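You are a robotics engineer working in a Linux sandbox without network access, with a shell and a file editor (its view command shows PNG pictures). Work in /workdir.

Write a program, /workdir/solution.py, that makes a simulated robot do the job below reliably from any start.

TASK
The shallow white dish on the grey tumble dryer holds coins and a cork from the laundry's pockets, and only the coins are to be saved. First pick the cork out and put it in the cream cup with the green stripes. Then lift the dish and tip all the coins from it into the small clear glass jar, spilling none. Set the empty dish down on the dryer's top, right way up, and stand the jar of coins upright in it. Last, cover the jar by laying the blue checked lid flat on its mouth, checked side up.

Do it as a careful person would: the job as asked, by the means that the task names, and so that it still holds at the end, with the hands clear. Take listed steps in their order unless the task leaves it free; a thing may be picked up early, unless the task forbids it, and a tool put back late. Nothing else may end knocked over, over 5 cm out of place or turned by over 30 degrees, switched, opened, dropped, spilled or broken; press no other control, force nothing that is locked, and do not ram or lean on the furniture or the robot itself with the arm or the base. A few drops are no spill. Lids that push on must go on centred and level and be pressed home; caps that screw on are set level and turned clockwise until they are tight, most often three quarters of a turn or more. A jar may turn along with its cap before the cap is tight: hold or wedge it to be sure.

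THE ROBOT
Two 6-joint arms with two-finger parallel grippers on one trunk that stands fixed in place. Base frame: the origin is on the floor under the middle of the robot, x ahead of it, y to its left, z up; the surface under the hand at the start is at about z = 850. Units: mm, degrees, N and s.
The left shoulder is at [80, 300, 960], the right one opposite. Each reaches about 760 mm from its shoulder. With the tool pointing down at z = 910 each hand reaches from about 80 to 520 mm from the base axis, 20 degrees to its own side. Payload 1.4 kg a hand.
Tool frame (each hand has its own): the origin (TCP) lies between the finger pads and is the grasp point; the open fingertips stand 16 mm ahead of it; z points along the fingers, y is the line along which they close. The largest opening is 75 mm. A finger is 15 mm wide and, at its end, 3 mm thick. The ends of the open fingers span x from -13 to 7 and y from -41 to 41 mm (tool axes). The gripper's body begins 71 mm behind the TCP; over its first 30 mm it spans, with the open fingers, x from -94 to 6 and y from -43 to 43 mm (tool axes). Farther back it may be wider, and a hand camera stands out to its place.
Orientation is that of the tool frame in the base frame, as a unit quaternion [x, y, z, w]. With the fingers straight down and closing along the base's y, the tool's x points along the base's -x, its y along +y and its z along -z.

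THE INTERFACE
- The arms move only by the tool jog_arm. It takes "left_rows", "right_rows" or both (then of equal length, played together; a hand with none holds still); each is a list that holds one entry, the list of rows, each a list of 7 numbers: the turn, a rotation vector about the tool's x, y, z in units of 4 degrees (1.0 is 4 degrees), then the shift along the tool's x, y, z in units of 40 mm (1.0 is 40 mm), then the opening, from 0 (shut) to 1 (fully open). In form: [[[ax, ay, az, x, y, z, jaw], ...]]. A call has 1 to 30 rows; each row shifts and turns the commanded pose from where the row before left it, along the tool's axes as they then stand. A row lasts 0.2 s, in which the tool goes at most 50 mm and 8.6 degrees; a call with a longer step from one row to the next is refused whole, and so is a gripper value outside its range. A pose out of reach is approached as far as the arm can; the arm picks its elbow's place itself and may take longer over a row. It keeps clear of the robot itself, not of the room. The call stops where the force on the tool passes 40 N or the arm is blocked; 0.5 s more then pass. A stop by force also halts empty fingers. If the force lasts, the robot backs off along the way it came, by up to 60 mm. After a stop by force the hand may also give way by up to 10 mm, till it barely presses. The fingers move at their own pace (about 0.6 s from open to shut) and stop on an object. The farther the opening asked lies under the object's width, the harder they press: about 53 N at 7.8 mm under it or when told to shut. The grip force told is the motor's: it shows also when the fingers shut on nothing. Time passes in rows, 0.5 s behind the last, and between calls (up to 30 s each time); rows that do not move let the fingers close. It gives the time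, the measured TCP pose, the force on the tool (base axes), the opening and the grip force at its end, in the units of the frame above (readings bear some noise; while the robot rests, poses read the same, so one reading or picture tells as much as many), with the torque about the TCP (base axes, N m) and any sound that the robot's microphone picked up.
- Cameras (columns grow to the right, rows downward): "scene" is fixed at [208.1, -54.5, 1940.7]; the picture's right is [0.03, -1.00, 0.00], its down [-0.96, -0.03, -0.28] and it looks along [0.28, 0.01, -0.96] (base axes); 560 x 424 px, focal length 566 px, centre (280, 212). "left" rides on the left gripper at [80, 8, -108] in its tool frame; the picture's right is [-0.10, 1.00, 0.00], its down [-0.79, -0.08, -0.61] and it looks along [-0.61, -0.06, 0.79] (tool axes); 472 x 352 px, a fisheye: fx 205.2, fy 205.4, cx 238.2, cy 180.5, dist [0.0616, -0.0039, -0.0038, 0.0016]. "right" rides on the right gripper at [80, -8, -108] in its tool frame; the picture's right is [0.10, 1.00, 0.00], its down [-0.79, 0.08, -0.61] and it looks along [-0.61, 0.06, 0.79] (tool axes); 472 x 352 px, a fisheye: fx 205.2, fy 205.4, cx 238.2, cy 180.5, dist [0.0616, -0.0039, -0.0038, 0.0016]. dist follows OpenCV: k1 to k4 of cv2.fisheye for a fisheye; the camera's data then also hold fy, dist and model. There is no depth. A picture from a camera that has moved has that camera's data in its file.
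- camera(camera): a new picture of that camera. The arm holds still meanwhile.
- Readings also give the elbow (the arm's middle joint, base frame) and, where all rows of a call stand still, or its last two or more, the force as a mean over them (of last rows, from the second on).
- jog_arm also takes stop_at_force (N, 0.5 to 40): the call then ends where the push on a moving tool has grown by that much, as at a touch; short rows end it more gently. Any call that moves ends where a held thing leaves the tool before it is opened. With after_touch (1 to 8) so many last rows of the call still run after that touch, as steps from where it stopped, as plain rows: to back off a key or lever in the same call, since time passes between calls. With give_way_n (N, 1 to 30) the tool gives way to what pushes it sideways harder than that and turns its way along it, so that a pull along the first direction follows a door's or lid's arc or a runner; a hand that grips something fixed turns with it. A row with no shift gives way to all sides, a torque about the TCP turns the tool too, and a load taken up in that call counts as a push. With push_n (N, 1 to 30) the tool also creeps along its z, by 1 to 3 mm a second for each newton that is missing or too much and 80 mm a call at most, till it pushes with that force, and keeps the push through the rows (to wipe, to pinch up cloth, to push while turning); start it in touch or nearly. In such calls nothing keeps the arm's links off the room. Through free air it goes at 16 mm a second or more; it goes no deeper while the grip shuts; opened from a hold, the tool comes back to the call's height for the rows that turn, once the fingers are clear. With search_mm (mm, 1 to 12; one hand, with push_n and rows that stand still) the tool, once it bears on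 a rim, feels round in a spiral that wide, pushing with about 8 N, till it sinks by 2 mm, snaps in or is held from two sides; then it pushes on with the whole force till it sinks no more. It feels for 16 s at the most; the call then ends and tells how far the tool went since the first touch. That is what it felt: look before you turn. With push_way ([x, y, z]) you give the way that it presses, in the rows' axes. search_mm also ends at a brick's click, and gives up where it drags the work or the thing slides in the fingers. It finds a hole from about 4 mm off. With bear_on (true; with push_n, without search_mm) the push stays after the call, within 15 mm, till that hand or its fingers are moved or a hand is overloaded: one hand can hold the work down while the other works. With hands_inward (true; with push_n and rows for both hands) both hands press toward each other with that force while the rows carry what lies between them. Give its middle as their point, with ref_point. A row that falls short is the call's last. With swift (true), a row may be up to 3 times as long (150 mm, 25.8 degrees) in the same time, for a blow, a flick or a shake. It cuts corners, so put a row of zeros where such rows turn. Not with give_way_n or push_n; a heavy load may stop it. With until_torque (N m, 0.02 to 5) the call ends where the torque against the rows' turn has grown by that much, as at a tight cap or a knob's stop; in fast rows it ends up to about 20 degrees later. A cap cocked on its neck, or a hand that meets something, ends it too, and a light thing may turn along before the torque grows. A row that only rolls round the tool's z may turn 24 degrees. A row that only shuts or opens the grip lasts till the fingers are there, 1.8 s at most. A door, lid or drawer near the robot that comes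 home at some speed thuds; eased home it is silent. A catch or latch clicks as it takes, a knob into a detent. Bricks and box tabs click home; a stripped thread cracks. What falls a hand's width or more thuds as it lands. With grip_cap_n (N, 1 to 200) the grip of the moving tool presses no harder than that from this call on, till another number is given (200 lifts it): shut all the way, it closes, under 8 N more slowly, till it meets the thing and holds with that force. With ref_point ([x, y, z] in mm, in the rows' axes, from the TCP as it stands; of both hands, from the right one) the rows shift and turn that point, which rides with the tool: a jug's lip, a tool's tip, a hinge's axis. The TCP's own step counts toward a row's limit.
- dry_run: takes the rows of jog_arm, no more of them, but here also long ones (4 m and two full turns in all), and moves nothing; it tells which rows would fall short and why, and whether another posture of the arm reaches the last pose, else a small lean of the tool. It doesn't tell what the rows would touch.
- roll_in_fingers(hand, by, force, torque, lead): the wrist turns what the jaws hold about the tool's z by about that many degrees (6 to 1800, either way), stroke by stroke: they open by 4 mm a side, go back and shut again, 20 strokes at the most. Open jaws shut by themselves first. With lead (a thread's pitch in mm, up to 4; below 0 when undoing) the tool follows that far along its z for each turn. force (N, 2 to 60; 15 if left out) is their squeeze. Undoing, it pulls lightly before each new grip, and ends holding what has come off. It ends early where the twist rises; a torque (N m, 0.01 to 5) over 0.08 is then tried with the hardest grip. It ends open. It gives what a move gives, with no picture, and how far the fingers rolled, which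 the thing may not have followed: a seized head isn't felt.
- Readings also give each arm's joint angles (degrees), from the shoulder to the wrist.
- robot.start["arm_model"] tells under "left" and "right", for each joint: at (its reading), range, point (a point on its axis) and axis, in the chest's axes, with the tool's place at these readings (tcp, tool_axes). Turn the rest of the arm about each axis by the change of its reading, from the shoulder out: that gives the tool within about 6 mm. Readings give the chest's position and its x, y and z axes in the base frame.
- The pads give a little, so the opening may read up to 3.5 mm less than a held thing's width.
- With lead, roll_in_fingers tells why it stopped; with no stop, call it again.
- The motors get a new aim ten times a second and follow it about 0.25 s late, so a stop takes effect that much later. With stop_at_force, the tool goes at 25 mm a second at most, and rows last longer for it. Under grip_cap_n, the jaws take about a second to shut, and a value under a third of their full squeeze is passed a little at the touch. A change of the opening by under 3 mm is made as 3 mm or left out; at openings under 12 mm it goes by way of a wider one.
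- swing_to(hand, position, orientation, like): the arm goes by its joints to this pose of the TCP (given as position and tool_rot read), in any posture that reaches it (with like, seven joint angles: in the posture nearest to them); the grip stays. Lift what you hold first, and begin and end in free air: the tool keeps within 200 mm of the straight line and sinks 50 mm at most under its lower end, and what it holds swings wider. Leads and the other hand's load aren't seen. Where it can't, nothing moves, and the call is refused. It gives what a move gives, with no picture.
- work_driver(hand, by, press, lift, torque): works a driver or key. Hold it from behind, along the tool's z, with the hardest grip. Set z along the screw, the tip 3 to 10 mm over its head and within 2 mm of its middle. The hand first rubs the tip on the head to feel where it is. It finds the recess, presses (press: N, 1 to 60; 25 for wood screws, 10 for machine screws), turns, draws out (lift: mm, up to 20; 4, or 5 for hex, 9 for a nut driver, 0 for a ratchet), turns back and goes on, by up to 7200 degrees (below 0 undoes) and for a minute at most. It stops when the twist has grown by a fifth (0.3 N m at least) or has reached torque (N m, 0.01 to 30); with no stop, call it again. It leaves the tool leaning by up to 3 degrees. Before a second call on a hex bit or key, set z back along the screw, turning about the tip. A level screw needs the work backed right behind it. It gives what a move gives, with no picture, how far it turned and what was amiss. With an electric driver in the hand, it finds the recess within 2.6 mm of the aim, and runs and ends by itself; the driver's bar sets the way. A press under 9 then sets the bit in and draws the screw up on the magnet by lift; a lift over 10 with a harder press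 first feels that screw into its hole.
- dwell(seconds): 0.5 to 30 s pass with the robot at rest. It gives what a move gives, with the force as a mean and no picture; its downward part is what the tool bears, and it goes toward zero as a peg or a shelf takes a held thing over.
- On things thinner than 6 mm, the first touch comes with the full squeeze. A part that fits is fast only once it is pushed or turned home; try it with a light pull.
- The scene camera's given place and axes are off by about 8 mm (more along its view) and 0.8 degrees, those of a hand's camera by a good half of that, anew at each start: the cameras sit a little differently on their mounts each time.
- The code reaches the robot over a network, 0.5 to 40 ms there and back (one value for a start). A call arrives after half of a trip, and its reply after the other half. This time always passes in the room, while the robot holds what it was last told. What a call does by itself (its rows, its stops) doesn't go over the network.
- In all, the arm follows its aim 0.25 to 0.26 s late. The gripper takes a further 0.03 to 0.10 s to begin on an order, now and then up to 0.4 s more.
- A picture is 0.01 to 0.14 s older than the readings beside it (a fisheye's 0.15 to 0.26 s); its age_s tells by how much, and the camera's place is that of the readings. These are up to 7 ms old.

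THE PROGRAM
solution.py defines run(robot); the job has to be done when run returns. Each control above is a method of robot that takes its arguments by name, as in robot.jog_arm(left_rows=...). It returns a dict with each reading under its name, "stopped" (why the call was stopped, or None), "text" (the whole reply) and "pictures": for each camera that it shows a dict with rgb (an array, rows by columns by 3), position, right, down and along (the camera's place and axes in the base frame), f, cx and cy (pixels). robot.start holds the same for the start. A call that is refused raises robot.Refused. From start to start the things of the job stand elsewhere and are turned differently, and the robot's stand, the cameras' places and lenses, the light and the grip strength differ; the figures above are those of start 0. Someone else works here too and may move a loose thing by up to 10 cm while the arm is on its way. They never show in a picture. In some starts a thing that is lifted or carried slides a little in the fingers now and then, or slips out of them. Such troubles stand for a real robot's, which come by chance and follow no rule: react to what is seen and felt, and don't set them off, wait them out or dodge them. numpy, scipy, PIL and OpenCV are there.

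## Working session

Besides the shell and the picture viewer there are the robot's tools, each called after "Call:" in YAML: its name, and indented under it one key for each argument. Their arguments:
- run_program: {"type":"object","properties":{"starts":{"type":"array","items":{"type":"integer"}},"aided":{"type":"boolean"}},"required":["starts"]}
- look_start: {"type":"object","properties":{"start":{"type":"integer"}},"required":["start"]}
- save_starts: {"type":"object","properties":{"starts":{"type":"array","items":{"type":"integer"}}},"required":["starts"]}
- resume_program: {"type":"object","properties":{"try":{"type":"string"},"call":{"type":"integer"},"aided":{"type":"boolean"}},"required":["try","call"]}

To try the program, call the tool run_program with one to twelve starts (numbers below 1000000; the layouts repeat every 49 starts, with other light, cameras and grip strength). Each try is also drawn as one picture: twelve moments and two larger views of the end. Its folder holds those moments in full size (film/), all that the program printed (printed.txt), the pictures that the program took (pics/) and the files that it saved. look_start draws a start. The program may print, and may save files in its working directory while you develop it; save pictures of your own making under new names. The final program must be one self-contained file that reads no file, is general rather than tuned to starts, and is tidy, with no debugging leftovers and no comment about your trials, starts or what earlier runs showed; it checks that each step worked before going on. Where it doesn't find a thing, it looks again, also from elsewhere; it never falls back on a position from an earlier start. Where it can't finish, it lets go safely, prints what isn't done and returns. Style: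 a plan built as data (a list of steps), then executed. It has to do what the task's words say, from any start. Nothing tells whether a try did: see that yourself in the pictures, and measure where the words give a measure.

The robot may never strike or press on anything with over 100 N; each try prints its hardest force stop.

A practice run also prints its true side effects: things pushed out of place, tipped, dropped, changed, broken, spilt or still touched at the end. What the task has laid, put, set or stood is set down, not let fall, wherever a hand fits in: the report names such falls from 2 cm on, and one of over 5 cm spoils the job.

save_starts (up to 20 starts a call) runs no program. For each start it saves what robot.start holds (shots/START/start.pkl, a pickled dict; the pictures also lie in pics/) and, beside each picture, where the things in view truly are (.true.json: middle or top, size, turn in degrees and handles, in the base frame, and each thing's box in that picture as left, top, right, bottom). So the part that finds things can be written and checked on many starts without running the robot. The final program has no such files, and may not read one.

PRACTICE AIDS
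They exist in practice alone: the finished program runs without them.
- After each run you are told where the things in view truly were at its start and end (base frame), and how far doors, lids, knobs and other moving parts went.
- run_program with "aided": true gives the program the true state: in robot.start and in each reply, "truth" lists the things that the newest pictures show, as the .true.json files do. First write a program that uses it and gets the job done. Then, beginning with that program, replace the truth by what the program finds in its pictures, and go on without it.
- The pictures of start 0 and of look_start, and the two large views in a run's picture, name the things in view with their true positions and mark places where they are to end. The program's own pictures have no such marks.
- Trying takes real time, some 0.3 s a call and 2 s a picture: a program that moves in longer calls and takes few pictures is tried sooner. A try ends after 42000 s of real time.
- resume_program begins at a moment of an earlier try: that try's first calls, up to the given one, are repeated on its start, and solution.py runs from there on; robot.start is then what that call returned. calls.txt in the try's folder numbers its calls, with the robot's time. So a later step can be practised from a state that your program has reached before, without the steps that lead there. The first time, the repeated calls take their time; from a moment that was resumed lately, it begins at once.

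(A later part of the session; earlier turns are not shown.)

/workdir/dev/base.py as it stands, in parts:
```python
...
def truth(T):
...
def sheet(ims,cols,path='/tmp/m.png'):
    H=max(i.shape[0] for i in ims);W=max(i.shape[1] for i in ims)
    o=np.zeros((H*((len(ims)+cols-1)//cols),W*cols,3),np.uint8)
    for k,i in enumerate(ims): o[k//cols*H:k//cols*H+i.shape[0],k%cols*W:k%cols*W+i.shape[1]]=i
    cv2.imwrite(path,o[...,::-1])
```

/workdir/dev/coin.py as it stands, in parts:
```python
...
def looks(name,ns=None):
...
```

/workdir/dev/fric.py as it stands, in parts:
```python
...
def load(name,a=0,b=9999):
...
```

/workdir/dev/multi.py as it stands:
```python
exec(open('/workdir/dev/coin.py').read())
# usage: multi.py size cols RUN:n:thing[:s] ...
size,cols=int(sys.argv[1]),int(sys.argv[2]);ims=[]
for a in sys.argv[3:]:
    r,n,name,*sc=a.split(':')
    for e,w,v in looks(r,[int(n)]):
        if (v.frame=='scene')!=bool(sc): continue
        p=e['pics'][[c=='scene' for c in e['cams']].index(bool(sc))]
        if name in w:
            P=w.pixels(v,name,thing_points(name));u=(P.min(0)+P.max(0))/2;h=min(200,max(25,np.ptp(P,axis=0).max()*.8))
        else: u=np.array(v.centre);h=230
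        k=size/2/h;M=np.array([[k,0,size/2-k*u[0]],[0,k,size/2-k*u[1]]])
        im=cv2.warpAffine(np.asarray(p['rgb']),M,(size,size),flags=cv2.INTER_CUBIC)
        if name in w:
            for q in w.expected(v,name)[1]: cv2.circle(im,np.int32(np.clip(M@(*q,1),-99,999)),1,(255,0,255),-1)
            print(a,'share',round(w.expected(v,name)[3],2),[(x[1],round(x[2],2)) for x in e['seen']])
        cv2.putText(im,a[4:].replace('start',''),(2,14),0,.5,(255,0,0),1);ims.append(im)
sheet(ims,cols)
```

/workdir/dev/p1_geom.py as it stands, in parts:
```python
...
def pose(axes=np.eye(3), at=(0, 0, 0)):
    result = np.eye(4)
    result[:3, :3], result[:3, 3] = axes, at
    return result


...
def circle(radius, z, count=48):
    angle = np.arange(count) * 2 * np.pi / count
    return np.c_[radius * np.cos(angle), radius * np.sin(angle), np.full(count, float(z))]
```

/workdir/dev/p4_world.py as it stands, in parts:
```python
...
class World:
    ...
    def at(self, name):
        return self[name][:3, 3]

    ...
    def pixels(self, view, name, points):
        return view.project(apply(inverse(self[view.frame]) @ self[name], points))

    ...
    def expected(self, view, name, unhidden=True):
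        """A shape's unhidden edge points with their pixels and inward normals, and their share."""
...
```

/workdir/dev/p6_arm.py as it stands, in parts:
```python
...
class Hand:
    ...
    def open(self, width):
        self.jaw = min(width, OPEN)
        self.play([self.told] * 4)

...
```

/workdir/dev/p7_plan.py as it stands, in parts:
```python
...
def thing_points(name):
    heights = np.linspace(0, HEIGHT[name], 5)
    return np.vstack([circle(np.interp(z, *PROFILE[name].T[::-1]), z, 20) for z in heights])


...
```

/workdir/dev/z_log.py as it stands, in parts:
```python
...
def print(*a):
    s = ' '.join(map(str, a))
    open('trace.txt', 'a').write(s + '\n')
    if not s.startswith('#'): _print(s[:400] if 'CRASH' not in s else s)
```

Call:
run_program:
  starts: [23,2,19,20,21,22,24,25]
  aided: true

```text
start 23: the program ran to its end; ended at 420 s after 325 calls; force stops 0; side effects: none; picture: runs/021_start23/film.png
truly, at the start (base frame, mm): cork middle [705.0, -52.0, 878.0], turned -90.0 degrees; rinsed cider cup middle [784.0, 106.0, 879.0], turned -144.0 degrees; trinket dish middle [693.0, -70.0, 862.0], turned -90.0 degrees; yoghurt jar middle [612.0, 130.0, 884.0], turned 39.0 degrees; coin middle [687.0, -84.0, 863.0], turned -170.0 degrees; coin middle [709.0, -86.0, 861.0], turned -51.0 degrees; tumble dryer top top [585.0, 100.0, 850.0], turned -90.0 degrees; spare jam lid middle [632.0, 274.0, 855.0], turned 153.0 degrees; tumble dryer water tank middle [368.0, 288.0, 768.0], slid to 0.0 (shut 0.0, open 200.0); tumble dryer start button middle [294.0, -155.0, 760.0], slid to -0.0 (shut 0.0, open 2.0); tumble dryer program dial middle [286.0, 105.0, 776.0], turned to 0.0 degrees (shut 0.0, open 315.0)
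truly, at the end (base frame, mm): cork middle [810.0, 117.0, 877.0], turned -12.0 degrees; rinsed cider cup middle [785.0, 106.0, 879.0], turned -144.0 degrees; trinket dish middle [517.0, -6.0, 862.0], turned -91.0 degrees; yoghurt jar middle [516.0, -8.0, 892.0], turned 22.0 degrees; coin middle [525.0, -6.0, 865.0], turned -178.0 degrees; coin middle [521.0, -4.0, 867.0], turned 108.0 degrees; coin middle [519.0, -18.0, 863.0], turned -149.0 degrees; tumble dryer top top [585.0, 100.0, 850.0], turned -90.0 degrees; spare jam lid middle [516.0, -10.0, 931.0], turned 121.0 degrees; tumble dryer water tank middle [368.0, 288.0, 768.0], slid to 0.0 (shut 0.0, open 200.0); guest towel middle [570.0, 750.0, 861.0], its own corners [[354.0, 876.0, 853.0], [355.0, 868.0, 859.0], [352.0, 863.0, 864.0], [370.0, 870.0, 870.0]], 26% lying open; tumble dryer program dial middle [286.0, 105.0, 776.0], turned to 0.0 degrees (shut 0.0, open 315.0)
truly, parts that move: tumble dryer water tank slides from 0 (shut) to 200 (open) mm: 0 at the start, 0 to 0 on the way, 0 at the end; tumble dryer start button slides from 0 (shut) to 2 (open) mm: -0 at the start, -0 to -0 on the way, -0 at the end; tumble dryer program dial turns from 0 (shut) to 315 (open) degrees: 0 at the start, 0 to 0 on the way, 0 at the end; tumble dryer power button slides from 0 (shut) to 2 (open) mm: -0 at the start, -0 to -0 on the way, -0 at the end; washing machine start button slides from 0 (shut) to 2 (open) mm: -0 at the start, -0 to -0 on the way, -0 at the end; washing machine power button slides from 0 (shut) to 2 (open) mm: -0 at the start, -0 to -0 on the way, -0 at the end
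  !! setback #20 move_cork>take>pick_up>confirm_free: ('the place chosen for the right hand does not do any more',)
Setback: the place chosen for the right hand does not do any more.
All steps are done.

start 2: the program ran to its end; ended at 319 s after 261 calls; force stops 0; side effects: none; picture: runs/021_start2/film.png
truly, at the start (base frame, mm): cork middle [750.0, -202.0, 878.0], turned -90.0 degrees; rinsed cider cup middle [766.0, -7.0, 879.0], turned -128.0 degrees; trinket dish middle [738.0, -220.0, 862.0], turned -90.0 degrees; yoghurt jar middle [627.0, 1.0, 884.0], turned 179.0 degrees; coin middle [732.0, -234.0, 863.0], turned -170.0 degrees; coin middle [754.0, -236.0, 861.0], turned -51.0 degrees; tumble dryer top top [635.0, -50.0, 850.0], turned -90.0 degrees; spare jam lid middle [708.0, 202.0, 855.0], turned -20.0 degrees; tumble dryer start button middle [344.0, -305.0, 760.0], slid to -0.0 (shut 0.0, open 2.0); washing machine start button middle [354.0, 345.0, 760.0], slid to -0.0 (shut 0.0, open 2.0); tumble dryer power button middle [344.0, -200.0, 760.0], slid to -0.0 (shut 0.0, open 2.0); washing machine power button middle [354.0, 450.0, 760.0], slid to -0.0 (shut 0.0, open 2.0); tumble dryer water tank middle [418.0, 138.0, 768.0], slid to 0.0 (shut 0.0, open 200.0); tumble dryer program dial middle [336.0, -45.0, 776.0], turned to 0.0 degrees (shut 0.0, open 315.0); washing machine program dial middle [346.0, 605.0, 776.0], turned to 0.0 degrees (shut 0.0, open 315.0); guest towel middle [620.0, 600.0, 861.0], its own corners [[404.0, 726.0, 853.0], [405.0, 718.0, 859.0], [402.0, 713.0, 864.0], [420.0, 720.0, 870.0]], 26% lying open
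truly, at the end (base frame, mm): cork middle [767.0, 1.0, 874.0], turned -90.0 degrees; rinsed cider cup middle [766.0, -7.0, 879.0], turned -128.0 degrees; trinket dish middle [525.0, 125.0, 862.0], turned -55.0 degrees; yoghurt jar middle [530.0, 122.0, 892.0], turned -178.0 degrees; coin middle [530.0, 131.0, 863.0], turned -90.0 degrees; coin middle [534.0, 112.0, 866.0], turned -2.0 degrees; coin middle [523.0, 127.0, 865.0], turned 44.0 degrees; tumble dryer top top [635.0, -50.0, 850.0], turned -90.0 degrees; spare jam lid middle [531.0, 119.0, 931.0], turned -32.0 degrees; washing machine program dial middle [346.0, 605.0, 776.0], turned to 0.0 degrees (shut 0.0, open 315.0); tumble dryer start button middle [344.0, -305.0, 760.0], slid to -0.0 (shut 0.0, open 2.0); guest towel middle [620.0, 600.0, 861.0], its own corners [[404.0, 726.0, 853.0], [405.0, 718.0, 859.0], [402.0, 713.0, 864.0], [420.0, 720.0, 870.0]], 26% lying open
truly, parts that move: tumble dryer start button slides from 0 (shut) to 2 (open) mm: -0 at the start, -0 to -0 on the way, -0 at the end; washing machine start button slides from 0 (shut) to 2 (open) mm: -0 at the start, -0 to -0 on the way, -0 at the end; tumble dryer power button slides from 0 (shut) to 2 (open) mm: -0 at the start, -0 to -0 on the way, -0 at the end; washing machine power button slides from 0 (shut) to 2 (open) mm: -0 at the start, -0 to -0 on the way, -0 at the end; tumble dryer water tank slides from 0 (shut) to 200 (open) mm: 0 at the start, 0 to 0 on the way, 0 at the end; tumble dryer program dial turns from 0 (shut) to 315 (open) degrees: 0 at the start, 0 to 0 on the way, 0 at the end; washing machine program dial turns from 0 (shut) to 315 (open) degrees: 0 at the start, 0 to 0 on the way, 0 at the end; washing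 machine soap drawer slides from 0 (shut) to 200 (open) mm: 0 at the start, 0 to 0 on the way, 0 at the end
All steps are done.

start 19: the program ran to its end; ended at 303 s after 269 calls; force stops 0; side effects: none; picture: runs/021_start19/film.png
truly, at the start (base frame, mm): cork middle [487.0, -202.0, 878.0], turned -90.0 degrees; rinsed cider cup middle [589.0, -48.0, 879.0], turned -171.0 degrees; trinket dish middle [475.0, -220.0, 862.0], turned -90.0 degrees; yoghurt jar middle [452.0, -80.0, 884.0], turned -58.0 degrees; coin middle [469.0, -234.0, 863.0], turned -170.0 degrees; coin middle [491.0, -236.0, 861.0], turned -51.0 degrees; tumble dryer top top [635.0, -50.0, 850.0], turned -90.0 degrees; spare jam lid middle [572.0, 65.0, 855.0], turned 160.0 degrees; tumble dryer start button middle [344.0, -305.0, 760.0], slid to -0.0 (shut 0.0, open 2.0); washing machine start button middle [354.0, 345.0, 760.0], slid to -0.0 (shut 0.0, open 2.0); tumble dryer power button middle [344.0, -200.0, 760.0], slid to -0.0 (shut 0.0, open 2.0); tumble dryer water tank middle [418.0, 138.0, 768.0], slid to 0.0 (shut 0.0, open 200.0); washing machine power button middle [354.0, 450.0, 760.0], slid to -0.0 (shut 0.0, open 2.0); tumble dryer program dial middle [336.0, -45.0, 776.0], turned to 0.0 degrees (shut 0.0, open 315.0); washing machine program dial middle [346.0, 605.0, 776.0], turned to 0.0 degrees (shut 0.0, open 315.0); guest towel middle [620.0, 600.0, 861.0], its own corners [[404.0, 726.0, 853.0], [405.0, 718.0, 859.0], [402.0, 713.0, 864.0], [420.0, 720.0, 870.0]], 26% lying open
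truly, at the end (base frame, mm): cork middle [617.0, -47.0, 876.0], turned -112.0 degrees; rinsed cider cup middle [589.0, -48.0, 879.0], turned -171.0 degrees; trinket dish middle [447.0, 143.0, 862.0], turned -31.0 degrees; yoghurt jar middle [450.0, 142.0, 892.0], turned -37.0 degrees; coin middle [457.0, 147.0, 863.0], turned -102.0 degrees; coin middle [450.0, 131.0, 866.0], turned -34.0 degrees; coin middle [442.0, 149.0, 865.0], turned 127.0 degrees; tumble dryer top top [635.0, -50.0, 850.0], turned -90.0 degrees; spare jam lid middle [450.0, 142.0, 931.0], turned -159.0 degrees; tumble dryer start button middle [344.0, -305.0, 760.0], slid to -0.0 (shut 0.0, open 2.0); guest towel middle [620.0, 600.0, 861.0], its own corners [[404.0, 726.0, 853.0], [405.0, 718.0, 859.0], [402.0, 713.0, 864.0], [420.0, 720.0, 870.0]], 26% lying open; tumble dryer power button middle [344.0, -200.0, 760.0], slid to -0.0 (shut 0.0, open 2.0); tumble dryer water tank middle [418.0, 138.0, 768.0], slid to 0.0 (shut 0.0, open 200.0)
truly, parts that move: tumble dryer start button slides from 0 (shut) to 2 (open) mm: -0 at the start, -0 to -0 on the way, -0 at the end; washing machine start button slides from 0 (shut) to 2 (open) mm: -0 at the start, -0 to -0 on the way, -0 at the end; tumble dryer power button slides from 0 (shut) to 2 (open) mm: -0 at the start, -0 to -0 on the way, -0 at the end; tumble dryer water tank slides from 0 (shut) to 200 (open) mm: 0 at the start, 0 to 0 on the way, 0 at the end; washing machine power button slides from 0 (shut) to 2 (open) mm: -0 at the start, -0 to -0 on the way, -0 at the end; tumble dryer program dial turns from 0 (shut) to 315 (open) degrees: 0 at the start, 0 to 0 on the way, 0 at the end; washing machine program dial turns from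 0 (shut) to 315 (open) degrees: 0 at the start, 0 to 0 on the way, 0 at the end; washing machine soap drawer slides from 0 (shut) to 200 (open) mm: 0 at the start, 0 to 0 on the way, 0 at the end
All steps are done.

start 20: the program ran to its end; ended at 579 s after 393 calls; force stops 0; side effects: none; picture: runs/021_start20/film.png
truly, at the start (base frame, mm): cork middle [597.0, -152.0, 878.0], turned -90.0 degrees; rinsed cider cup middle [658.0, 10.0, 879.0], turned 54.0 degrees; trinket dish middle [585.0, -170.0, 862.0], turned -90.0 degrees; yoghurt jar middle [442.0, 83.0, 884.0], turned -133.0 degrees; coin middle [579.0, -184.0, 863.0], turned -170.0 degrees; coin middle [601.0, -186.0, 861.0], turned -51.0 degrees; tumble dryer top top [585.0, 0.0, 850.0], turned -90.0 degrees; spare jam lid middle [449.0, 173.0, 855.0], turned -19.0 degrees; tumble dryer water tank middle [368.0, 188.0, 768.0], slid to 0.0 (shut 0.0, open 200.0); tumble dryer program dial middle [286.0, 5.0, 776.0], turned to 0.0 degrees (shut 0.0, open 315.0); washing machine program dial middle [296.0, 655.0, 776.0], turned to 0.0 degrees (shut 0.0, open 315.0); guest towel middle [570.0, 650.0, 861.0], its own corners [[354.0, 776.0, 853.0], [355.0, 768.0, 859.0], [352.0, 763.0, 864.0], [370.0, 770.0, 870.0]], 26% lying open
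truly, at the end (base frame, mm): cork middle [664.0, 10.0, 876.0], turned -116.0 degrees; rinsed cider cup middle [658.0, 10.0, 879.0], turned 54.0 degrees; trinket dish middle [397.0, -78.0, 862.0], turned -50.0 degrees; yoghurt jar middle [399.0, -79.0, 892.0], turned -155.0 degrees; coin middle [389.0, -78.0, 863.0], turned 74.0 degrees; coin middle [407.0, -85.0, 874.0], turned -25.0 degrees; coin middle [402.0, -68.0, 865.0], turned -143.0 degrees; tumble dryer top top [585.0, 0.0, 850.0], turned -90.0 degrees; spare jam lid middle [492.0, 115.0, 855.0], turned -13.0 degrees; guest towel middle [570.0, 650.0, 861.0], its own corners [[354.0, 776.0, 853.0], [355.0, 768.0, 859.0], [352.0, 763.0, 864.0], [370.0, 770.0, 870.0]], 26% lying open; tumble dryer water tank middle [368.0, 188.0, 768.0], slid to 0.0 (shut 0.0, open 200.0)
truly, parts that move: tumble dryer water tank slides from 0 (shut) to 200 (open) mm: 0 at the start, 0 to 0 on the way, 0 at the end; tumble dryer program dial turns from 0 (shut) to 315 (open) degrees: 0 at the start, 0 to 0 on the way, 0 at the end; washing machine program dial turns from 0 (shut) to 315 (open) degrees: 0 at the start, 0 to 0 on the way, 0 at the end; washing machine start button slides from 0 (shut) to 2 (open) mm: -0 at the start, -0 to -0 on the way, -0 at the end; washing machine power button slides from 0 (shut) to 2 (open) mm: -0 at the start, -0 to -0 on the way, -0 at the end; tumble dryer start button slides from 0 (shut) to 2 (open) mm: -0 at the start, -0 to -0 on the way, -0 at the end; tumble dryer power button slides from 0 (shut) to 2 (open) mm: -0 at the start, -0 to -0 on the way, -0 at the end; washing machine soap drawer slides from 0 (shut) to 200 (open) mm: 0 at the start, 0 to 0 on the way, 0 at the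 end
  !! setback #225 stack>take>pick_up: ('the lid is not where it was',)
Setback: the lid is not where it was.
  !! setback #264 stack>survey: ('the lid was not found',)
Setback: the lid was not found.
  !! setback #297 stack>survey: ('the lid was not found',)
Setback: the lid was not found.
  !! setback #329 stack>survey: ('the lid was not found',)
Setback: the lid was not found.
  !! setback #361 stack>survey: ('the lid was not found',)
Setback: the lid was not found.
  !! setback #393 stack>survey: ('the lid was not found',)
Setback: the lid was not found.
Not done: lay the lid on the jar.

start 21: the program ran to its end; ended at 372 s after 314 calls; force stops 0; side effects: none; picture: runs/021_start21/film.png
truly, at the start (base frame, mm): cork middle [494.0, -202.0, 878.0], turned -90.0 degrees; rinsed cider cup middle [749.0, -73.0, 879.0], turned -68.0 degrees; trinket dish middle [482.0, -220.0, 862.0], turned -90.0 degrees; yoghurt jar middle [418.0, -73.0, 884.0], turned -124.0 degrees; coin middle [476.0, -234.0, 863.0], turned -170.0 degrees; coin middle [498.0, -236.0, 861.0], turned -51.0 degrees; tumble dryer top top [635.0, -50.0, 850.0], turned -90.0 degrees; spare jam lid middle [496.0, 159.0, 855.0], turned 144.0 degrees; tumble dryer start button middle [344.0, -305.0, 760.0], slid to -0.0 (shut 0.0, open 2.0); washing machine start button middle [354.0, 345.0, 760.0], slid to -0.0 (shut 0.0, open 2.0); tumble dryer power button middle [344.0, -200.0, 760.0], slid to -0.0 (shut 0.0, open 2.0); washing machine power button middle [354.0, 450.0, 760.0], slid to -0.0 (shut 0.0, open 2.0); tumble dryer water tank middle [418.0, 138.0, 768.0], slid to 0.0 (shut 0.0, open 200.0); tumble dryer program dial middle [336.0, -45.0, 776.0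], turned to 0.0 degrees (shut 0.0, open 315.0); washing machine program dial middle [346.0, 605.0, 776.0], turned to 0.0 degrees (shut 0.0, open 315.0); guest towel middle [620.0, 600.0, 861.0], its own corners [[404.0, 726.0, 853.0], [405.0, 718.0, 859.0], [402.0, 713.0, 864.0], [420.0, 720.0, 870.0]], 26% lying open
truly, at the end (base frame, mm): cork middle [747.0, -63.0, 865.0], turned 135.0 degrees; rinsed cider cup middle [749.0, -73.0, 879.0], turned -68.0 degrees; trinket dish middle [441.0, 46.0, 862.0], turned -39.0 degrees; tumble dryer top top [635.0, -50.0, 850.0], turned -90.0 degrees; spare jam lid middle [445.0, 47.0, 931.0], turned -156.0 degrees; tumble dryer start button middle [344.0, -305.0, 760.0], slid to -0.0 (shut 0.0, open 2.0)
truly, parts that move: tumble dryer start button slides from 0 (shut) to 2 (open) mm: -0 at the start, -0 to -0 on the way, -0 at the end; washing machine start button slides from 0 (shut) to 2 (open) mm: -0 at the start, -0 to -0 on the way, -0 at the end; tumble dryer power button slides from 0 (shut) to 2 (open) mm: -0 at the start, -0 to -0 on the way, -0 at the end; washing machine power button slides from 0 (shut) to 2 (open) mm: -0 at the start, -0 to -0 on the way, -0 at the end; tumble dryer water tank slides from 0 (shut) to 200 (open) mm: 0 at the start, 0 to 0 on the way, 0 at the end; tumble dryer program dial turns from 0 (shut) to 315 (open) degrees: 0 at the start, 0 to 0 on the way, 0 at the end; washing machine program dial turns from 0 (shut) to 315 (open) degrees: 0 at the start, 0 to 0 on the way, 0 at the end; washing machine soap drawer slides from 0 (shut) to 200 (open) mm: 0 at the start, 0 to 0 on the way, 0 at the end
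  !! setback #244 stack>stand>put_down: ('the jar is not where it was',)
Setback: the jar is not where it was.
All steps are done.

start 22: the program ran to its end; ended at 290 s after 246 calls; force stops 0; side effects: none; picture: runs/021_start22/film.png
truly, at the start (base frame, mm): cork middle [605.0, -152.0, 878.0], turned -90.0 degrees; rinsed cider cup middle [739.0, -66.0, 879.0], turned -72.0 degrees; trinket dish middle [593.0, -170.0, 862.0], turned -90.0 degrees; yoghurt jar middle [463.0, 53.0, 884.0], turned -3.0 degrees; coin middle [587.0, -184.0, 863.0], turned -170.0 degrees; coin middle [609.0, -186.0, 861.0], turned -51.0 degrees; tumble dryer top top [585.0, 0.0, 850.0], turned -90.0 degrees; spare jam lid middle [457.0, 208.0, 855.0], turned -128.0 degrees; tumble dryer water tank middle [368.0, 188.0, 768.0], slid to 0.0 (shut 0.0, open 200.0); tumble dryer program dial middle [286.0, 5.0, 776.0], turned to 0.0 degrees (shut 0.0, open 315.0); washing machine program dial middle [296.0, 655.0, 776.0], turned to 0.0 degrees (shut 0.0, open 315.0); guest towel middle [570.0, 650.0, 861.0], its own corners [[354.0, 776.0, 853.0], [355.0, 768.0, 859.0], [352.0, 763.0, 864.0], [370.0, 770.0, 870.0]], 26% lying open
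truly, at the end (base frame, mm): cork middle [747.0, -48.0, 876.0], turned -114.0 degrees; rinsed cider cup middle [739.0, -66.0, 879.0], turned -72.0 degrees; trinket dish middle [391.0, -88.0, 862.0], turned -72.0 degrees; yoghurt jar middle [391.0, -89.0, 892.0], turned -22.0 degrees; coin middle [386.0, -80.0, 863.0], turned 43.0 degrees; coin middle [394.0, -99.0, 866.0], turned -122.0 degrees; coin middle [400.0, -90.0, 865.0], turned 94.0 degrees; tumble dryer top top [585.0, 0.0, 850.0], turned -90.0 degrees; spare jam lid middle [391.0, -91.0, 931.0], turned -163.0 degrees; tumble dryer water tank middle [368.0, 188.0, 768.0], slid to 0.0 (shut 0.0, open 200.0)
truly, parts that move: tumble dryer water tank slides from 0 (shut) to 200 (open) mm: 0 at the start, 0 to 0 on the way, 0 at the end; tumble dryer program dial turns from 0 (shut) to 315 (open) degrees: 0 at the start, 0 to 0 on the way, 0 at the end; washing machine program dial turns from 0 (shut) to 315 (open) degrees: 0 at the start, 0 to 0 on the way, 0 at the end; washing machine start button slides from 0 (shut) to 2 (open) mm: -0 at the start, -0 to -0 on the way, -0 at the end; washing machine power button slides from 0 (shut) to 2 (open) mm: -0 at the start, -0 to -0 on the way, -0 at the end; tumble dryer start button slides from 0 (shut) to 2 (open) mm: -0 at the start, -0 to -0 on the way, -0 at the end; tumble dryer power button slides from 0 (shut) to 2 (open) mm: -0 at the start, -0 to -0 on the way, -0 at the end; washing machine soap drawer slides from 0 (shut) to 200 (open) mm: 0 at the start, 0 to 0 on the way, 0 at the end
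All steps are done.

start 24: the program ran to its end; ended at 324 s after 273 calls; force stops 0; side effects: none; picture: runs/021_start24/film.png
truly, at the start (base frame, mm): cork middle [605.0, -202.0, 878.0], turned -90.0 degrees; rinsed cider cup middle [828.0, -153.0, 879.0], turned -11.0 degrees; trinket dish middle [593.0, -220.0, 862.0], turned -90.0 degrees; yoghurt jar middle [426.0, -87.0, 884.0], turned -146.0 degrees; coin middle [587.0, -234.0, 863.0], turned -170.0 degrees; coin middle [609.0, -236.0, 861.0], turned -51.0 degrees; tumble dryer top top [635.0, -50.0, 850.0], turned -90.0 degrees; spare jam lid middle [524.0, 164.0, 855.0], turned 120.0 degrees; tumble dryer start button middle [344.0, -305.0, 760.0], slid to -0.0 (shut 0.0, open 2.0); washing machine start button middle [354.0, 345.0, 760.0], slid to -0.0 (shut 0.0, open 2.0); tumble dryer power button middle [344.0, -200.0, 760.0], slid to -0.0 (shut 0.0, open 2.0); tumble dryer water tank middle [418.0, 138.0, 768.0], slid to 0.0 (shut 0.0, open 200.0); washing machine power button middle [354.0, 450.0, 760.0], slid to -0.0 (shut 0.0, open 2.0); tumble dryer program dial middle [336.0, -45.0, 776.0], turned to 0.0 degrees (shut 0.0, open 315.0); washing machine program dial middle [346.0, 605.0, 776.0], turned to 0.0 degrees (shut 0.0, open 315.0); guest towel middle [620.0, 600.0, 861.0], its own corners [[404.0, 726.0, 853.0], [405.0, 718.0, 859.0], [402.0, 713.0, 864.0], [420.0, 720.0, 870.0]], 26% lying open
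truly, at the end (base frame, mm): cork middle [829.0, -148.0, 875.0], turned -135.0 degrees; rinsed cider cup middle [828.0, -153.0, 879.0], turned -11.0 degrees; trinket dish middle [451.0, 48.0, 862.0], turned -59.0 degrees; yoghurt jar middle [452.0, 50.0, 892.0], turned -135.0 degrees; coin middle [452.0, 59.0, 863.0], turned -44.0 degrees; coin middle [460.0, 44.0, 867.0], turned -88.0 degrees; coin middle [457.0, 43.0, 865.0], turned -43.0 degrees; tumble dryer top top [635.0, -50.0, 850.0], turned -90.0 degrees; spare jam lid middle [453.0, 50.0, 931.0], turned 105.0 degrees; washing machine program dial middle [346.0, 605.0, 776.0], turned to 0.0 degrees (shut 0.0, open 315.0); tumble dryer start button middle [344.0, -305.0, 760.0], slid to -0.0 (shut 0.0, open 2.0); guest towel middle [620.0, 600.0, 861.0], its own corners [[404.0, 726.0, 853.0], [405.0, 718.0, 859.0], [402.0, 713.0, 864.0], [420.0, 720.0, 870.0]], 26% lying open
truly, parts that move: tumble dryer start button slides from 0 (shut) to 2 (open) mm: -0 at the start, -0 to -0 on the way, -0 at the end; washing machine start button slides from 0 (shut) to 2 (open) mm: -0 at the start, -0 to -0 on the way, -0 at the end; tumble dryer power button slides from 0 (shut) to 2 (open) mm: -0 at the start, -0 to -0 on the way, -0 at the end; tumble dryer water tank slides from 0 (shut) to 200 (open) mm: 0 at the start, 0 to 0 on the way, 0 at the end; washing machine power button slides from 0 (shut) to 2 (open) mm: -0 at the start, -0 to -0 on the way, -0 at the end; tumble dryer program dial turns from 0 (shut) to 315 (open) degrees: 0 at the start, 0 to 0 on the way, 0 at the end; washing machine program dial turns from 0 (shut) to 315 (open) degrees: 0 at the start, 0 to 0 on the way, 0 at the end;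 washing machine soap drawer slides from 0 (shut) to 200 (open) mm: 0 at the start, 0 to 0 on the way, 0 at the end
All steps are done.

start 25: the program ran to its end; ended at 448 s after 370 calls; force stops 0; side effects: none; picture: runs/021_start25/film.png
truly, at the start (base frame, mm): cork middle [643.0, -202.0, 878.0], turned -90.0 degrees; rinsed cider cup middle [765.0, 64.0, 879.0], turned 30.0 degrees; trinket dish middle [631.0, -220.0, 862.0], turned -90.0 degrees; yoghurt jar middle [448.0, -46.0, 884.0], turned -101.0 degrees; coin middle [625.0, -234.0, 863.0], turned -170.0 degrees; coin middle [647.0, -236.0, 861.0], turned -51.0 degrees; tumble dryer top top [635.0, -50.0, 850.0], turned -90.0 degrees; spare jam lid middle [581.0, 105.0, 855.0], turned -113.0 degrees; tumble dryer start button middle [344.0, -305.0, 760.0], slid to -0.0 (shut 0.0, open 2.0); washing machine start button middle [354.0, 345.0, 760.0], slid to -0.0 (shut 0.0, open 2.0); tumble dryer power button middle [344.0, -200.0, 760.0], slid to -0.0 (shut 0.0, open 2.0); washing machine power button middle [354.0, 450.0, 760.0], slid to -0.0 (shut 0.0, open 2.0); tumble dryer water tank middle [418.0, 138.0, 768.0], slid to 0.0 (shut 0.0, open 200.0); tumble dryer program dial middle [336.0, -45.0, 776.0], turned to 0.0 degrees (shut 0.0, open 315.0); washing machine program dial middle [346.0, 605.0, 776.0], turned to 0.0 degrees (shut 0.0, open 315.0); guest towel middle [620.0, 600.0, 861.0], its own corners [[404.0, 726.0, 853.0], [405.0, 718.0, 859.0], [402.0, 713.0, 864.0], [420.0, 720.0, 870.0]], 26% lying open
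truly, at the end (base frame, mm): cork middle [742.0, 65.0, 876.0], turned -49.0 degrees; rinsed cider cup middle [765.0, 64.0, 879.0], turned 30.0 degrees; trinket dish middle [447.0, 94.0, 862.0], turned -53.0 degrees; tumble dryer top top [635.0, -50.0, 850.0], turned -90.0 degrees; spare jam lid middle [449.0, 93.0, 931.0], turned -136.0 degrees; tumble dryer start button middle [344.0, -305.0, 760.0], slid to -0.0 (shut 0.0, open 2.0); guest towel middle [620.0, 600.0, 861.0], its own corners [[404.0, 726.0, 853.0], [405.0, 718.0, 859.0], [402.0, 713.0, 864.0], [420.0, 720.0, 870.0]], 26% lying open; tumble dryer power button middle [344.0, -200.0, 760.0], slid to -0.0 (shut 0.0, open 2.0); tumble dryer water tank middle [418.0, 138.0, 768.0], slid to 0.0 (shut 0.0, open 200.0)
truly, parts that move: tumble dryer start button slides from 0 (shut) to 2 (open) mm: -0 at the start, -0 to -0 on the way, -0 at the end; washing machine start button slides from 0 (shut) to 2 (open) mm: -0 at the start, -0 to -0 on the way, -0 at the end; tumble dryer power button slides from 0 (shut) to 2 (open) mm: -0 at the start, -0 to -0 on the way, -0 at the end; washing machine power button slides from 0 (shut) to 2 (open) mm: -0 at the start, -0 to -0 on the way, -0 at the end; tumble dryer water tank slides from 0 (shut) to 200 (open) mm: 0 at the start, 0 to 0 on the way, 0 at the end; tumble dryer program dial turns from 0 (shut) to 315 (open) degrees: 0 at the start, 0 to 0 on the way, 0 at the end; washing machine program dial turns from 0 (shut) to 315 (open) degrees: 0 at the start, 0 to 0 on the way, 0 at the end; washing machine soap drawer slides from 0 (shut) to 200 (open) mm: 0 at the start, 0 to 0 on the way, 0 at the end
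  !! setback #282 stack>stand>put_down: ('the jar is not where it was',)
Setback: the jar is not where it was.
  !! setback #335 stack>stand>put_down: ('the jar is not where it was',)
Setback: the jar is not where it was.
  !! setback #343 stack>stand>put_down: ('the jar is not where it was',)
Setback: the jar is not where it was.
All steps are done.
```

```bash
cd /workdir && grep -E "^#(22[0-9]|23[0-9]|24[0-9]) " runs/021_start20/trace.txt | cut -c1-230; echo; grep -E "^#(23[5-9]|24[0-9]|25[0-9]) " runs/021_start21/trace.txt | cut -c1-230; echo;  grep -E "^#(27[5-9]|28[0-9]|29[0-4]|33[0-9]|34[0-9]|35[0-9]) " runs/021_start25/trace.txt | cut -c1-230; cat dev/coin.py; python3 dev/multi.py 300 4 021_start20:230:dish:s 021_start21:244:jar 021_start21:244:jar:s 021_start25:282:jar 021_start25:282:jar:s 021_start25:335:jar 021_start25:335:jar:s
```

```text
#220 255.2s stacked>survey>take_stock s:dish1.00 s:cup1.00 s:lid1.00 s:jar0.65 dish[-1  3 -1] jar[-1  3  0] lid[0 3 0]
#221 255.2s stack>survey>take_stock s:dish1.00 s:cup1.00 s:lid1.00 s:jar0.62 dish[-1  3 -1] jar[-1  4  0] lid[0 3 0]
#224 260.1s stack>take>pick_up l:dish1.00 l:cup1.00 l:jar0.72 | dp [-2.3  5.9  2.8] dr [-1.3  0.8 -3.4] w 75.2 dish[-1  3 -1] jar[-1  3  0] lid[-43  61   0]
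#225 260.1s stack>take>pick_up s:dish1.00 s:cup1.00 s:jar0.56 dish[-1  3 -1] jar[-1  4  0] lid[-43  61   0]
#230 267.1s stack>survey>take_stock s:dish1.00 s:cup1.00 dish[-1  3 -1] jar[-1  4  0] lid[-43  61   0]
#231 267.1s stack>survey>take_stock l:dish1.00 l:cup0.82 | dp [-2.1  3.9  2. ] dr [-1.2  0.6 -3.3] w 75.2 dish[-1  3 -1] jar[ 88 189  -8] lid[-43  61   0]
#234 274.6s stack>survey>take_stock s:dish1.00 s:cup1.00 s:jar0.59 dish[-1  3 -1] jar[ 88 189  -8] lid[-43  61   0]
#237 280.2s stack>survey>take_stock l:dish1.00 l:cup0.74 | dp [-3.   3.2  0. ] dr [-1.1  0.4 -3.5] w 75.2 dish[-1  3 -1] jar[ 88 189  -8] lid[-43  61   0]
#242 290.3s stack>survey>take_stock r:dish1.00 r:cup0.78 | dp [-2.5  5.2 -0.2] dr [ 1.6 -0.3  0.4] w 22.8 dish[-1  2 -1] jar[ 88 189  -8] lid[-43  61   0]
#247 299.4s stack>survey>take_stock l:dish1.00 l:cup0.82 | dp [-2.5 -0.1  0.8] dr [-1.3  0.  -3.8] w 75.2 dish[-1  2 -1] jar[ 88 189  -8] lid[-43  61   0]

#236 282.6s stack>take>pick_up>home_in l:cup0.71 l:lid0.79 l:jar0.58 | dp [-9.1 -2.4 -3.7] dr [-0.8  4.3 -0.6] w 75.1 dish[-8 -3 -1] jar[ 43 121  -8] lid[-7 -3  0]
#240 287.6s stack>take>pick_up l:cup0.65 l:lid0.82 | dp [-9.2 -2.5 -3.8] dr [-0.8  4.5 -0.6] w 64.8 dish[-8 -3 -1] jar[ 43 121  -8] lid[-7 -3  1]t1/0
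#244 294.5s stack>stand>put_down l:dish1.00 s:dish1.00 l:cup0.55 s:cup0.98 l:lid1.00 | dp [-8.2 -3.5  0.5] dr [-3.6  0.2 -0.8] w 64.8 dish[-8 -3 -1] jar[ 42 121  -8] lid[-4 -5 -2]t5/5
#248 298.9s stack>survey>take_stock s:dish1.00 s:cup0.98 dish[-8 -3 -1] jar[ 42 121  -8] lid[-5 -4 -2]t4/5
#249 298.9s stack>survey>take_stock l:dish1.00 l:cup0.58 l:lid1.00 | dp [-8.9 -3.3  1.7] dr [-3.8  0.2 -0.6] w 64.8 dish[-8 -3 -1] jar[ 43 121  -8] lid[-4 -3  0]t5/5
#253 306.8s stack>survey>viewpoints>clear_hands>set_aside>put_down s:dish1.00 l:cup0.72 s:cup0.98 l:lid0.93 | dp [-9.8 -5.  -0.3] dr [-2.7 -0.3 -0.6] w 64.8 dish[-8 -3 -1] jar[ 43 121  -8] lid[-5 -4 -1]t1/0
#254 306.8s stack>survey>viewpoints>clear_hands>set_aside>put_down>take_stock s:dish1.00 s:cup0.96 dish[-8 -3 -1] jar[ 43 121  -8] lid[-5 -4 -1]t1/0
#259 312.1s stack>survey>viewpoints>clear_hands>set_aside>put_down>home_in l:cup0.78 l:lid0.93 | dp [-9.7 -5.5  0.6] dr [-2.2 -0.3 -0.6] w 64.8 dish[-8 -3 -1] jar[-7 -1  0] lid[-5 -4  0]t0/1

#278 340.8s stack>take>pick_up l:dish0.85 l:cup0.68 l:lid1.00 | dp [-6.3 -2.2 -4.6] dr [ 0.7  1.3 -2.6] w 64.8 dish[-6 -8 -1] jar[124  12  -8] lid[-3 -9 -2]t1/0
#282 346.3s stack>stand>put_down s:dish1.00 s:cup1.00 l:lid1.00 | dp [-6.2 -2.2 -4.6] dr [ 0.7  1.3 -2.6] w 64.8 dish[-6 -8 -1] jar[124  12  -8] lid[-2 -7 -1]t1/1
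#286 350.1s stack>survey>take_stock s:dish1.00 s:cup1.00 dish[-6 -8 -1] jar[124  12  -8] lid[-2 -7 -1]t1/1
#287 350.1s stack>survey>take_stock l:lid1.00 | dp [-6.2 -2.1 -4.6] dr [ 0.7  1.3 -2.6] w 64.8 dish[-6 -8 -1] jar[124  12  -8] lid[-2 -7 -1]t1/1
#291 356.9s stack>survey>viewpoints>clear_hands>set_aside>put_down s:dish1.00 l:cup0.82 s:cup1.00 l:lid1.00 | dp [-6.2 -2.7 -4.1] dr [ 0.9  1.2 -2.3] w 64.8 dish[-6 -8 -1] jar[124  12  -8] lid[ -3 -12   0]t1/1
#292 356.9s stack>survey>viewpoints>clear_hands>set_aside>put_down>take_stock s:dish1.00 s:cup1.00 dish[-6 -8 -1] jar[124  12  -8] lid[ -3 -12   0]t1/1
#331 403.5s stack>take>pick_up r:cup0.74 r:lid0.90 | dp [ -5.5 -19.1  -8.4] dr [-4.6  1.6  1.9] w 62.0 dish[-6 -9 -1] jar[  73 -162   -8] lid[-5 -7 -1]t1/1
#335 410.3s stack>stand>put_down r:dish1.00 s:dish1.00 r:cup0.64 s:cup1.00 r:lid0.98 | dp [ -2.4 -20.  -13.6] dr [-0.5  5.1 -0.8] w 62.0 dish[-6 -8 -1] jar[  73 -162   -8] lid[-1 -6 -3]t6/6
#339 414.8s stack>survey>take_stock s:dish1.00 s:cup1.00 dish[-6 -8 -1] jar[  73 -162   -8] lid[-1 -6 -2]t6/6
#343 419.9s stack>stand>put_down r:dish1.00 r:cup0.71 s:cup1.00 r:lid1.00 | dp [ -0.9 -25.2 -15. ] dr [-0.1  5.4 -0.1] w 62.0 dish[-6 -8 -1] jar[-25  -9   0] lid[-4 -6 -2]t1/0
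#347 424.0s stack>survey>take_stock s:cup1.00 dish[-6 -8 -1] jar[-25  -9   0] lid[-5 -6 -2]t1/0
#348 424.0s stack>survey>take_stock r:dish1.00 r:cup0.72 r:lid1.00 | dp [ -0.8 -25.4 -14.9] dr [-0.2  5.3 -0.2] w 62.0 dish[-7 -8 -1] jar[-25  -9   0] lid[-5 -6 -2]t1/0
#352 429.0s stack>stand>put_down r:dish1.00 r:cup0.70 s:cup1.00 r:lid1.00 r:jar0.82 | dp [ -3.1 -23.8 -14.6] dr [-0.3  5.3 -0.2] w 62.0 dish[-7 -8 -1] jar[-5 -9  0] lid[-4 -6 -1]t0/1
#353 429.0s stack>stand>put_down>take_stock s:cup1.00 dish[-7 -8 -1] jar[-5 -9  0] lid[-4 -6 -1]t0/1
#358 432.8s stack>stand>put_down>home_in r:dish1.00 r:cup0.70 r:lid1.00 r:jar0.79 | dp [ -3.3 -23.5 -15.2] dr [-0.5  5.4 -0.4] w 62.0 dish[-7 -8  0] jar[-5 -8 -1] lid[-5 -7 -1]t0/1
exec(open('/workdir/dev/base.py').read())
def looks(name,ns=None):
    run_=sorted(glob.glob(f'/workdir/runs/{name.strip(chr(47))}*'))[0]
    start,L=pickle.load(open(run_+'/log.pkl','rb'))
    for e in L:
        if e['kind']=='look' and (ns is None or e['n'] in ns):
            w=World();w.__dict__.update(e['after'])
            for c,p in zip(e['cams'],e['pics']):
                v=View(c if c=='scene' else c+' eye',p)
                into=inverse(w[v.frame])
                for i,h in enumerate(HANDS):
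                    bl=[apply(into@w[h],b) for b in gripper_blocks(w.opening[h])]
                    if h!=c: bl+=[apply(into,b) for b in Arm(start['arm_model'][h],start['chest position']).blocks(e['read'][i])]
                    for b in bl:
                        if h==c or b[:,2].min()>10: v.blank(b)
                yield e,w,v
021_start20:230:dish:s share 1.0 [('dish', 1.0), ('cup', 1.0)]
021_start21:244:jar share 1.0 [('dish', 1.0), ('dish', 1.0), ('cup', 0.55), ('cup', 0.98), ('lid', 1.0)]
021_start21:244:jar:s share 0.0 [('dish', 1.0), ('dish', 1.0), ('cup', 0.55), ('cup', 0.98), ('lid', 1.0)]
021_start25:282:jar share 1.0 [('dish', 1.0), ('cup', 1.0), ('lid', 1.0)]
021_start25:282:jar:s share 0.0 [('dish', 1.0), ('cup', 1.0), ('lid', 1.0)]
021_start25:335:jar share 0.75 [('dish', 1.0), ('dish', 1.0), ('cup', 0.64), ('cup', 1.0), ('lid', 0.98)]
021_start25:335:jar:s share 0.0 [('dish', 1.0), ('dish', 1.0), ('cup', 0.64), ('cup', 1.0), ('lid', 0.98)]
```

View /tmp/m.png

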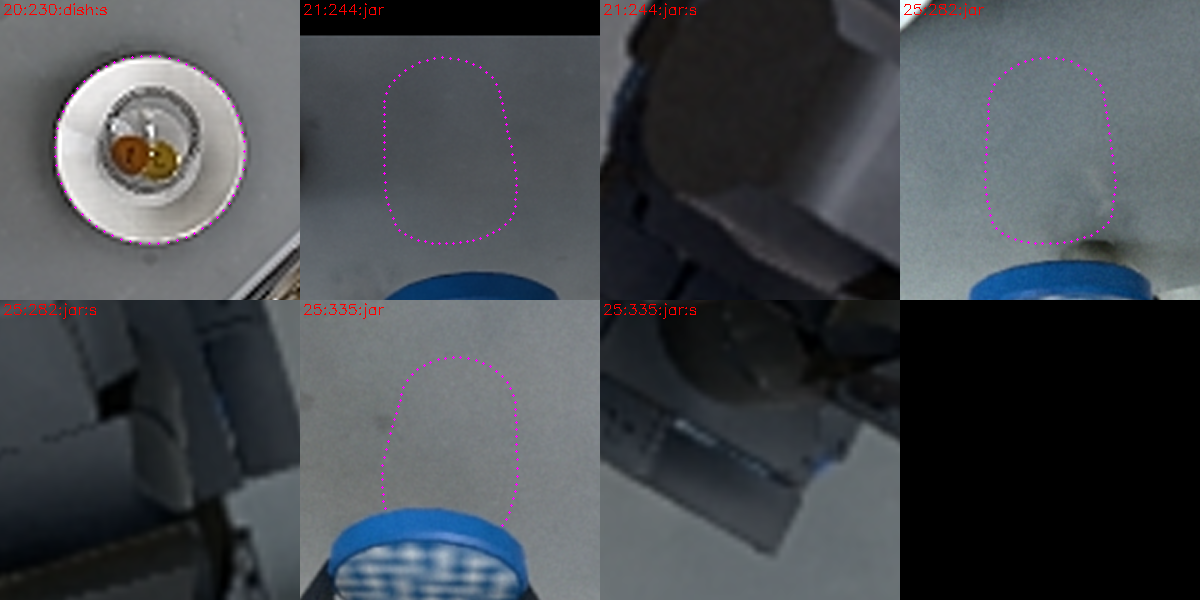

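```bash
cd /workdir && cat > /tmp/j.py <<'E'
exec(open('/workdir/dev/coin.py').read())
np.set_printoptions(suppress=True,linewidth=200,precision=2)
ims=[];S=[]
for r in sorted(glob.glob('runs/018*')+glob.glob('runs/02[01]*')):
    got=set()
    start,L=pickle.load(open(r+'/log.pkl','rb'))
    ns=[]
    for key in('move_cork>survey','dish_stands','stacked'):
        ns+=[e['n'] for e in L if e['kind']=='look' and e['where'].startswith(key)][:1]
    for e,w,v in looks(r[5:],ns):
        if v.frame!='scene' or 'jar' not in w: continue
        t=truth(e['truth'])
        if 'jar' not in t or 'dish' not in t: continue
        if e['where'].startswith('stacked'): w.local['jar']=pose(at=w.at('dish')+t['jar']-t['dish'])
        if w.expected(v,'jar')[3]<.8: continue
        S.append((r[5:],e['where'][:6],e['pics'][0],w.__dict__,v.clear,t))
        if e['where'][:4]!='dish' and len(ims)<32:
            P=w.pixels(v,'jar',thing_points('jar'));u=(P.min(0)+P.max(0))/2;size=150;k=size/50;M=np.array([[k,0,size/2-k*u[0]],[0,k,size/2-k*u[1]]])
            im=cv2.warpAffine(np.asarray(e['pics'][0]['rgb']),M,(size,size),flags=cv2.INTER_CUBIC)
            for q in w.expected(v,'jar')[1][::3]: cv2.circle(im,np.int32(M@(*q,1)),0,(255,0,255),-1)
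            ims.append(im)
pickle.dump(S,open('/tmp/jars.pkl','wb'));sheet(ims,8);print(len(S))
E
python3 /tmp/j.py
```

```text
47
```

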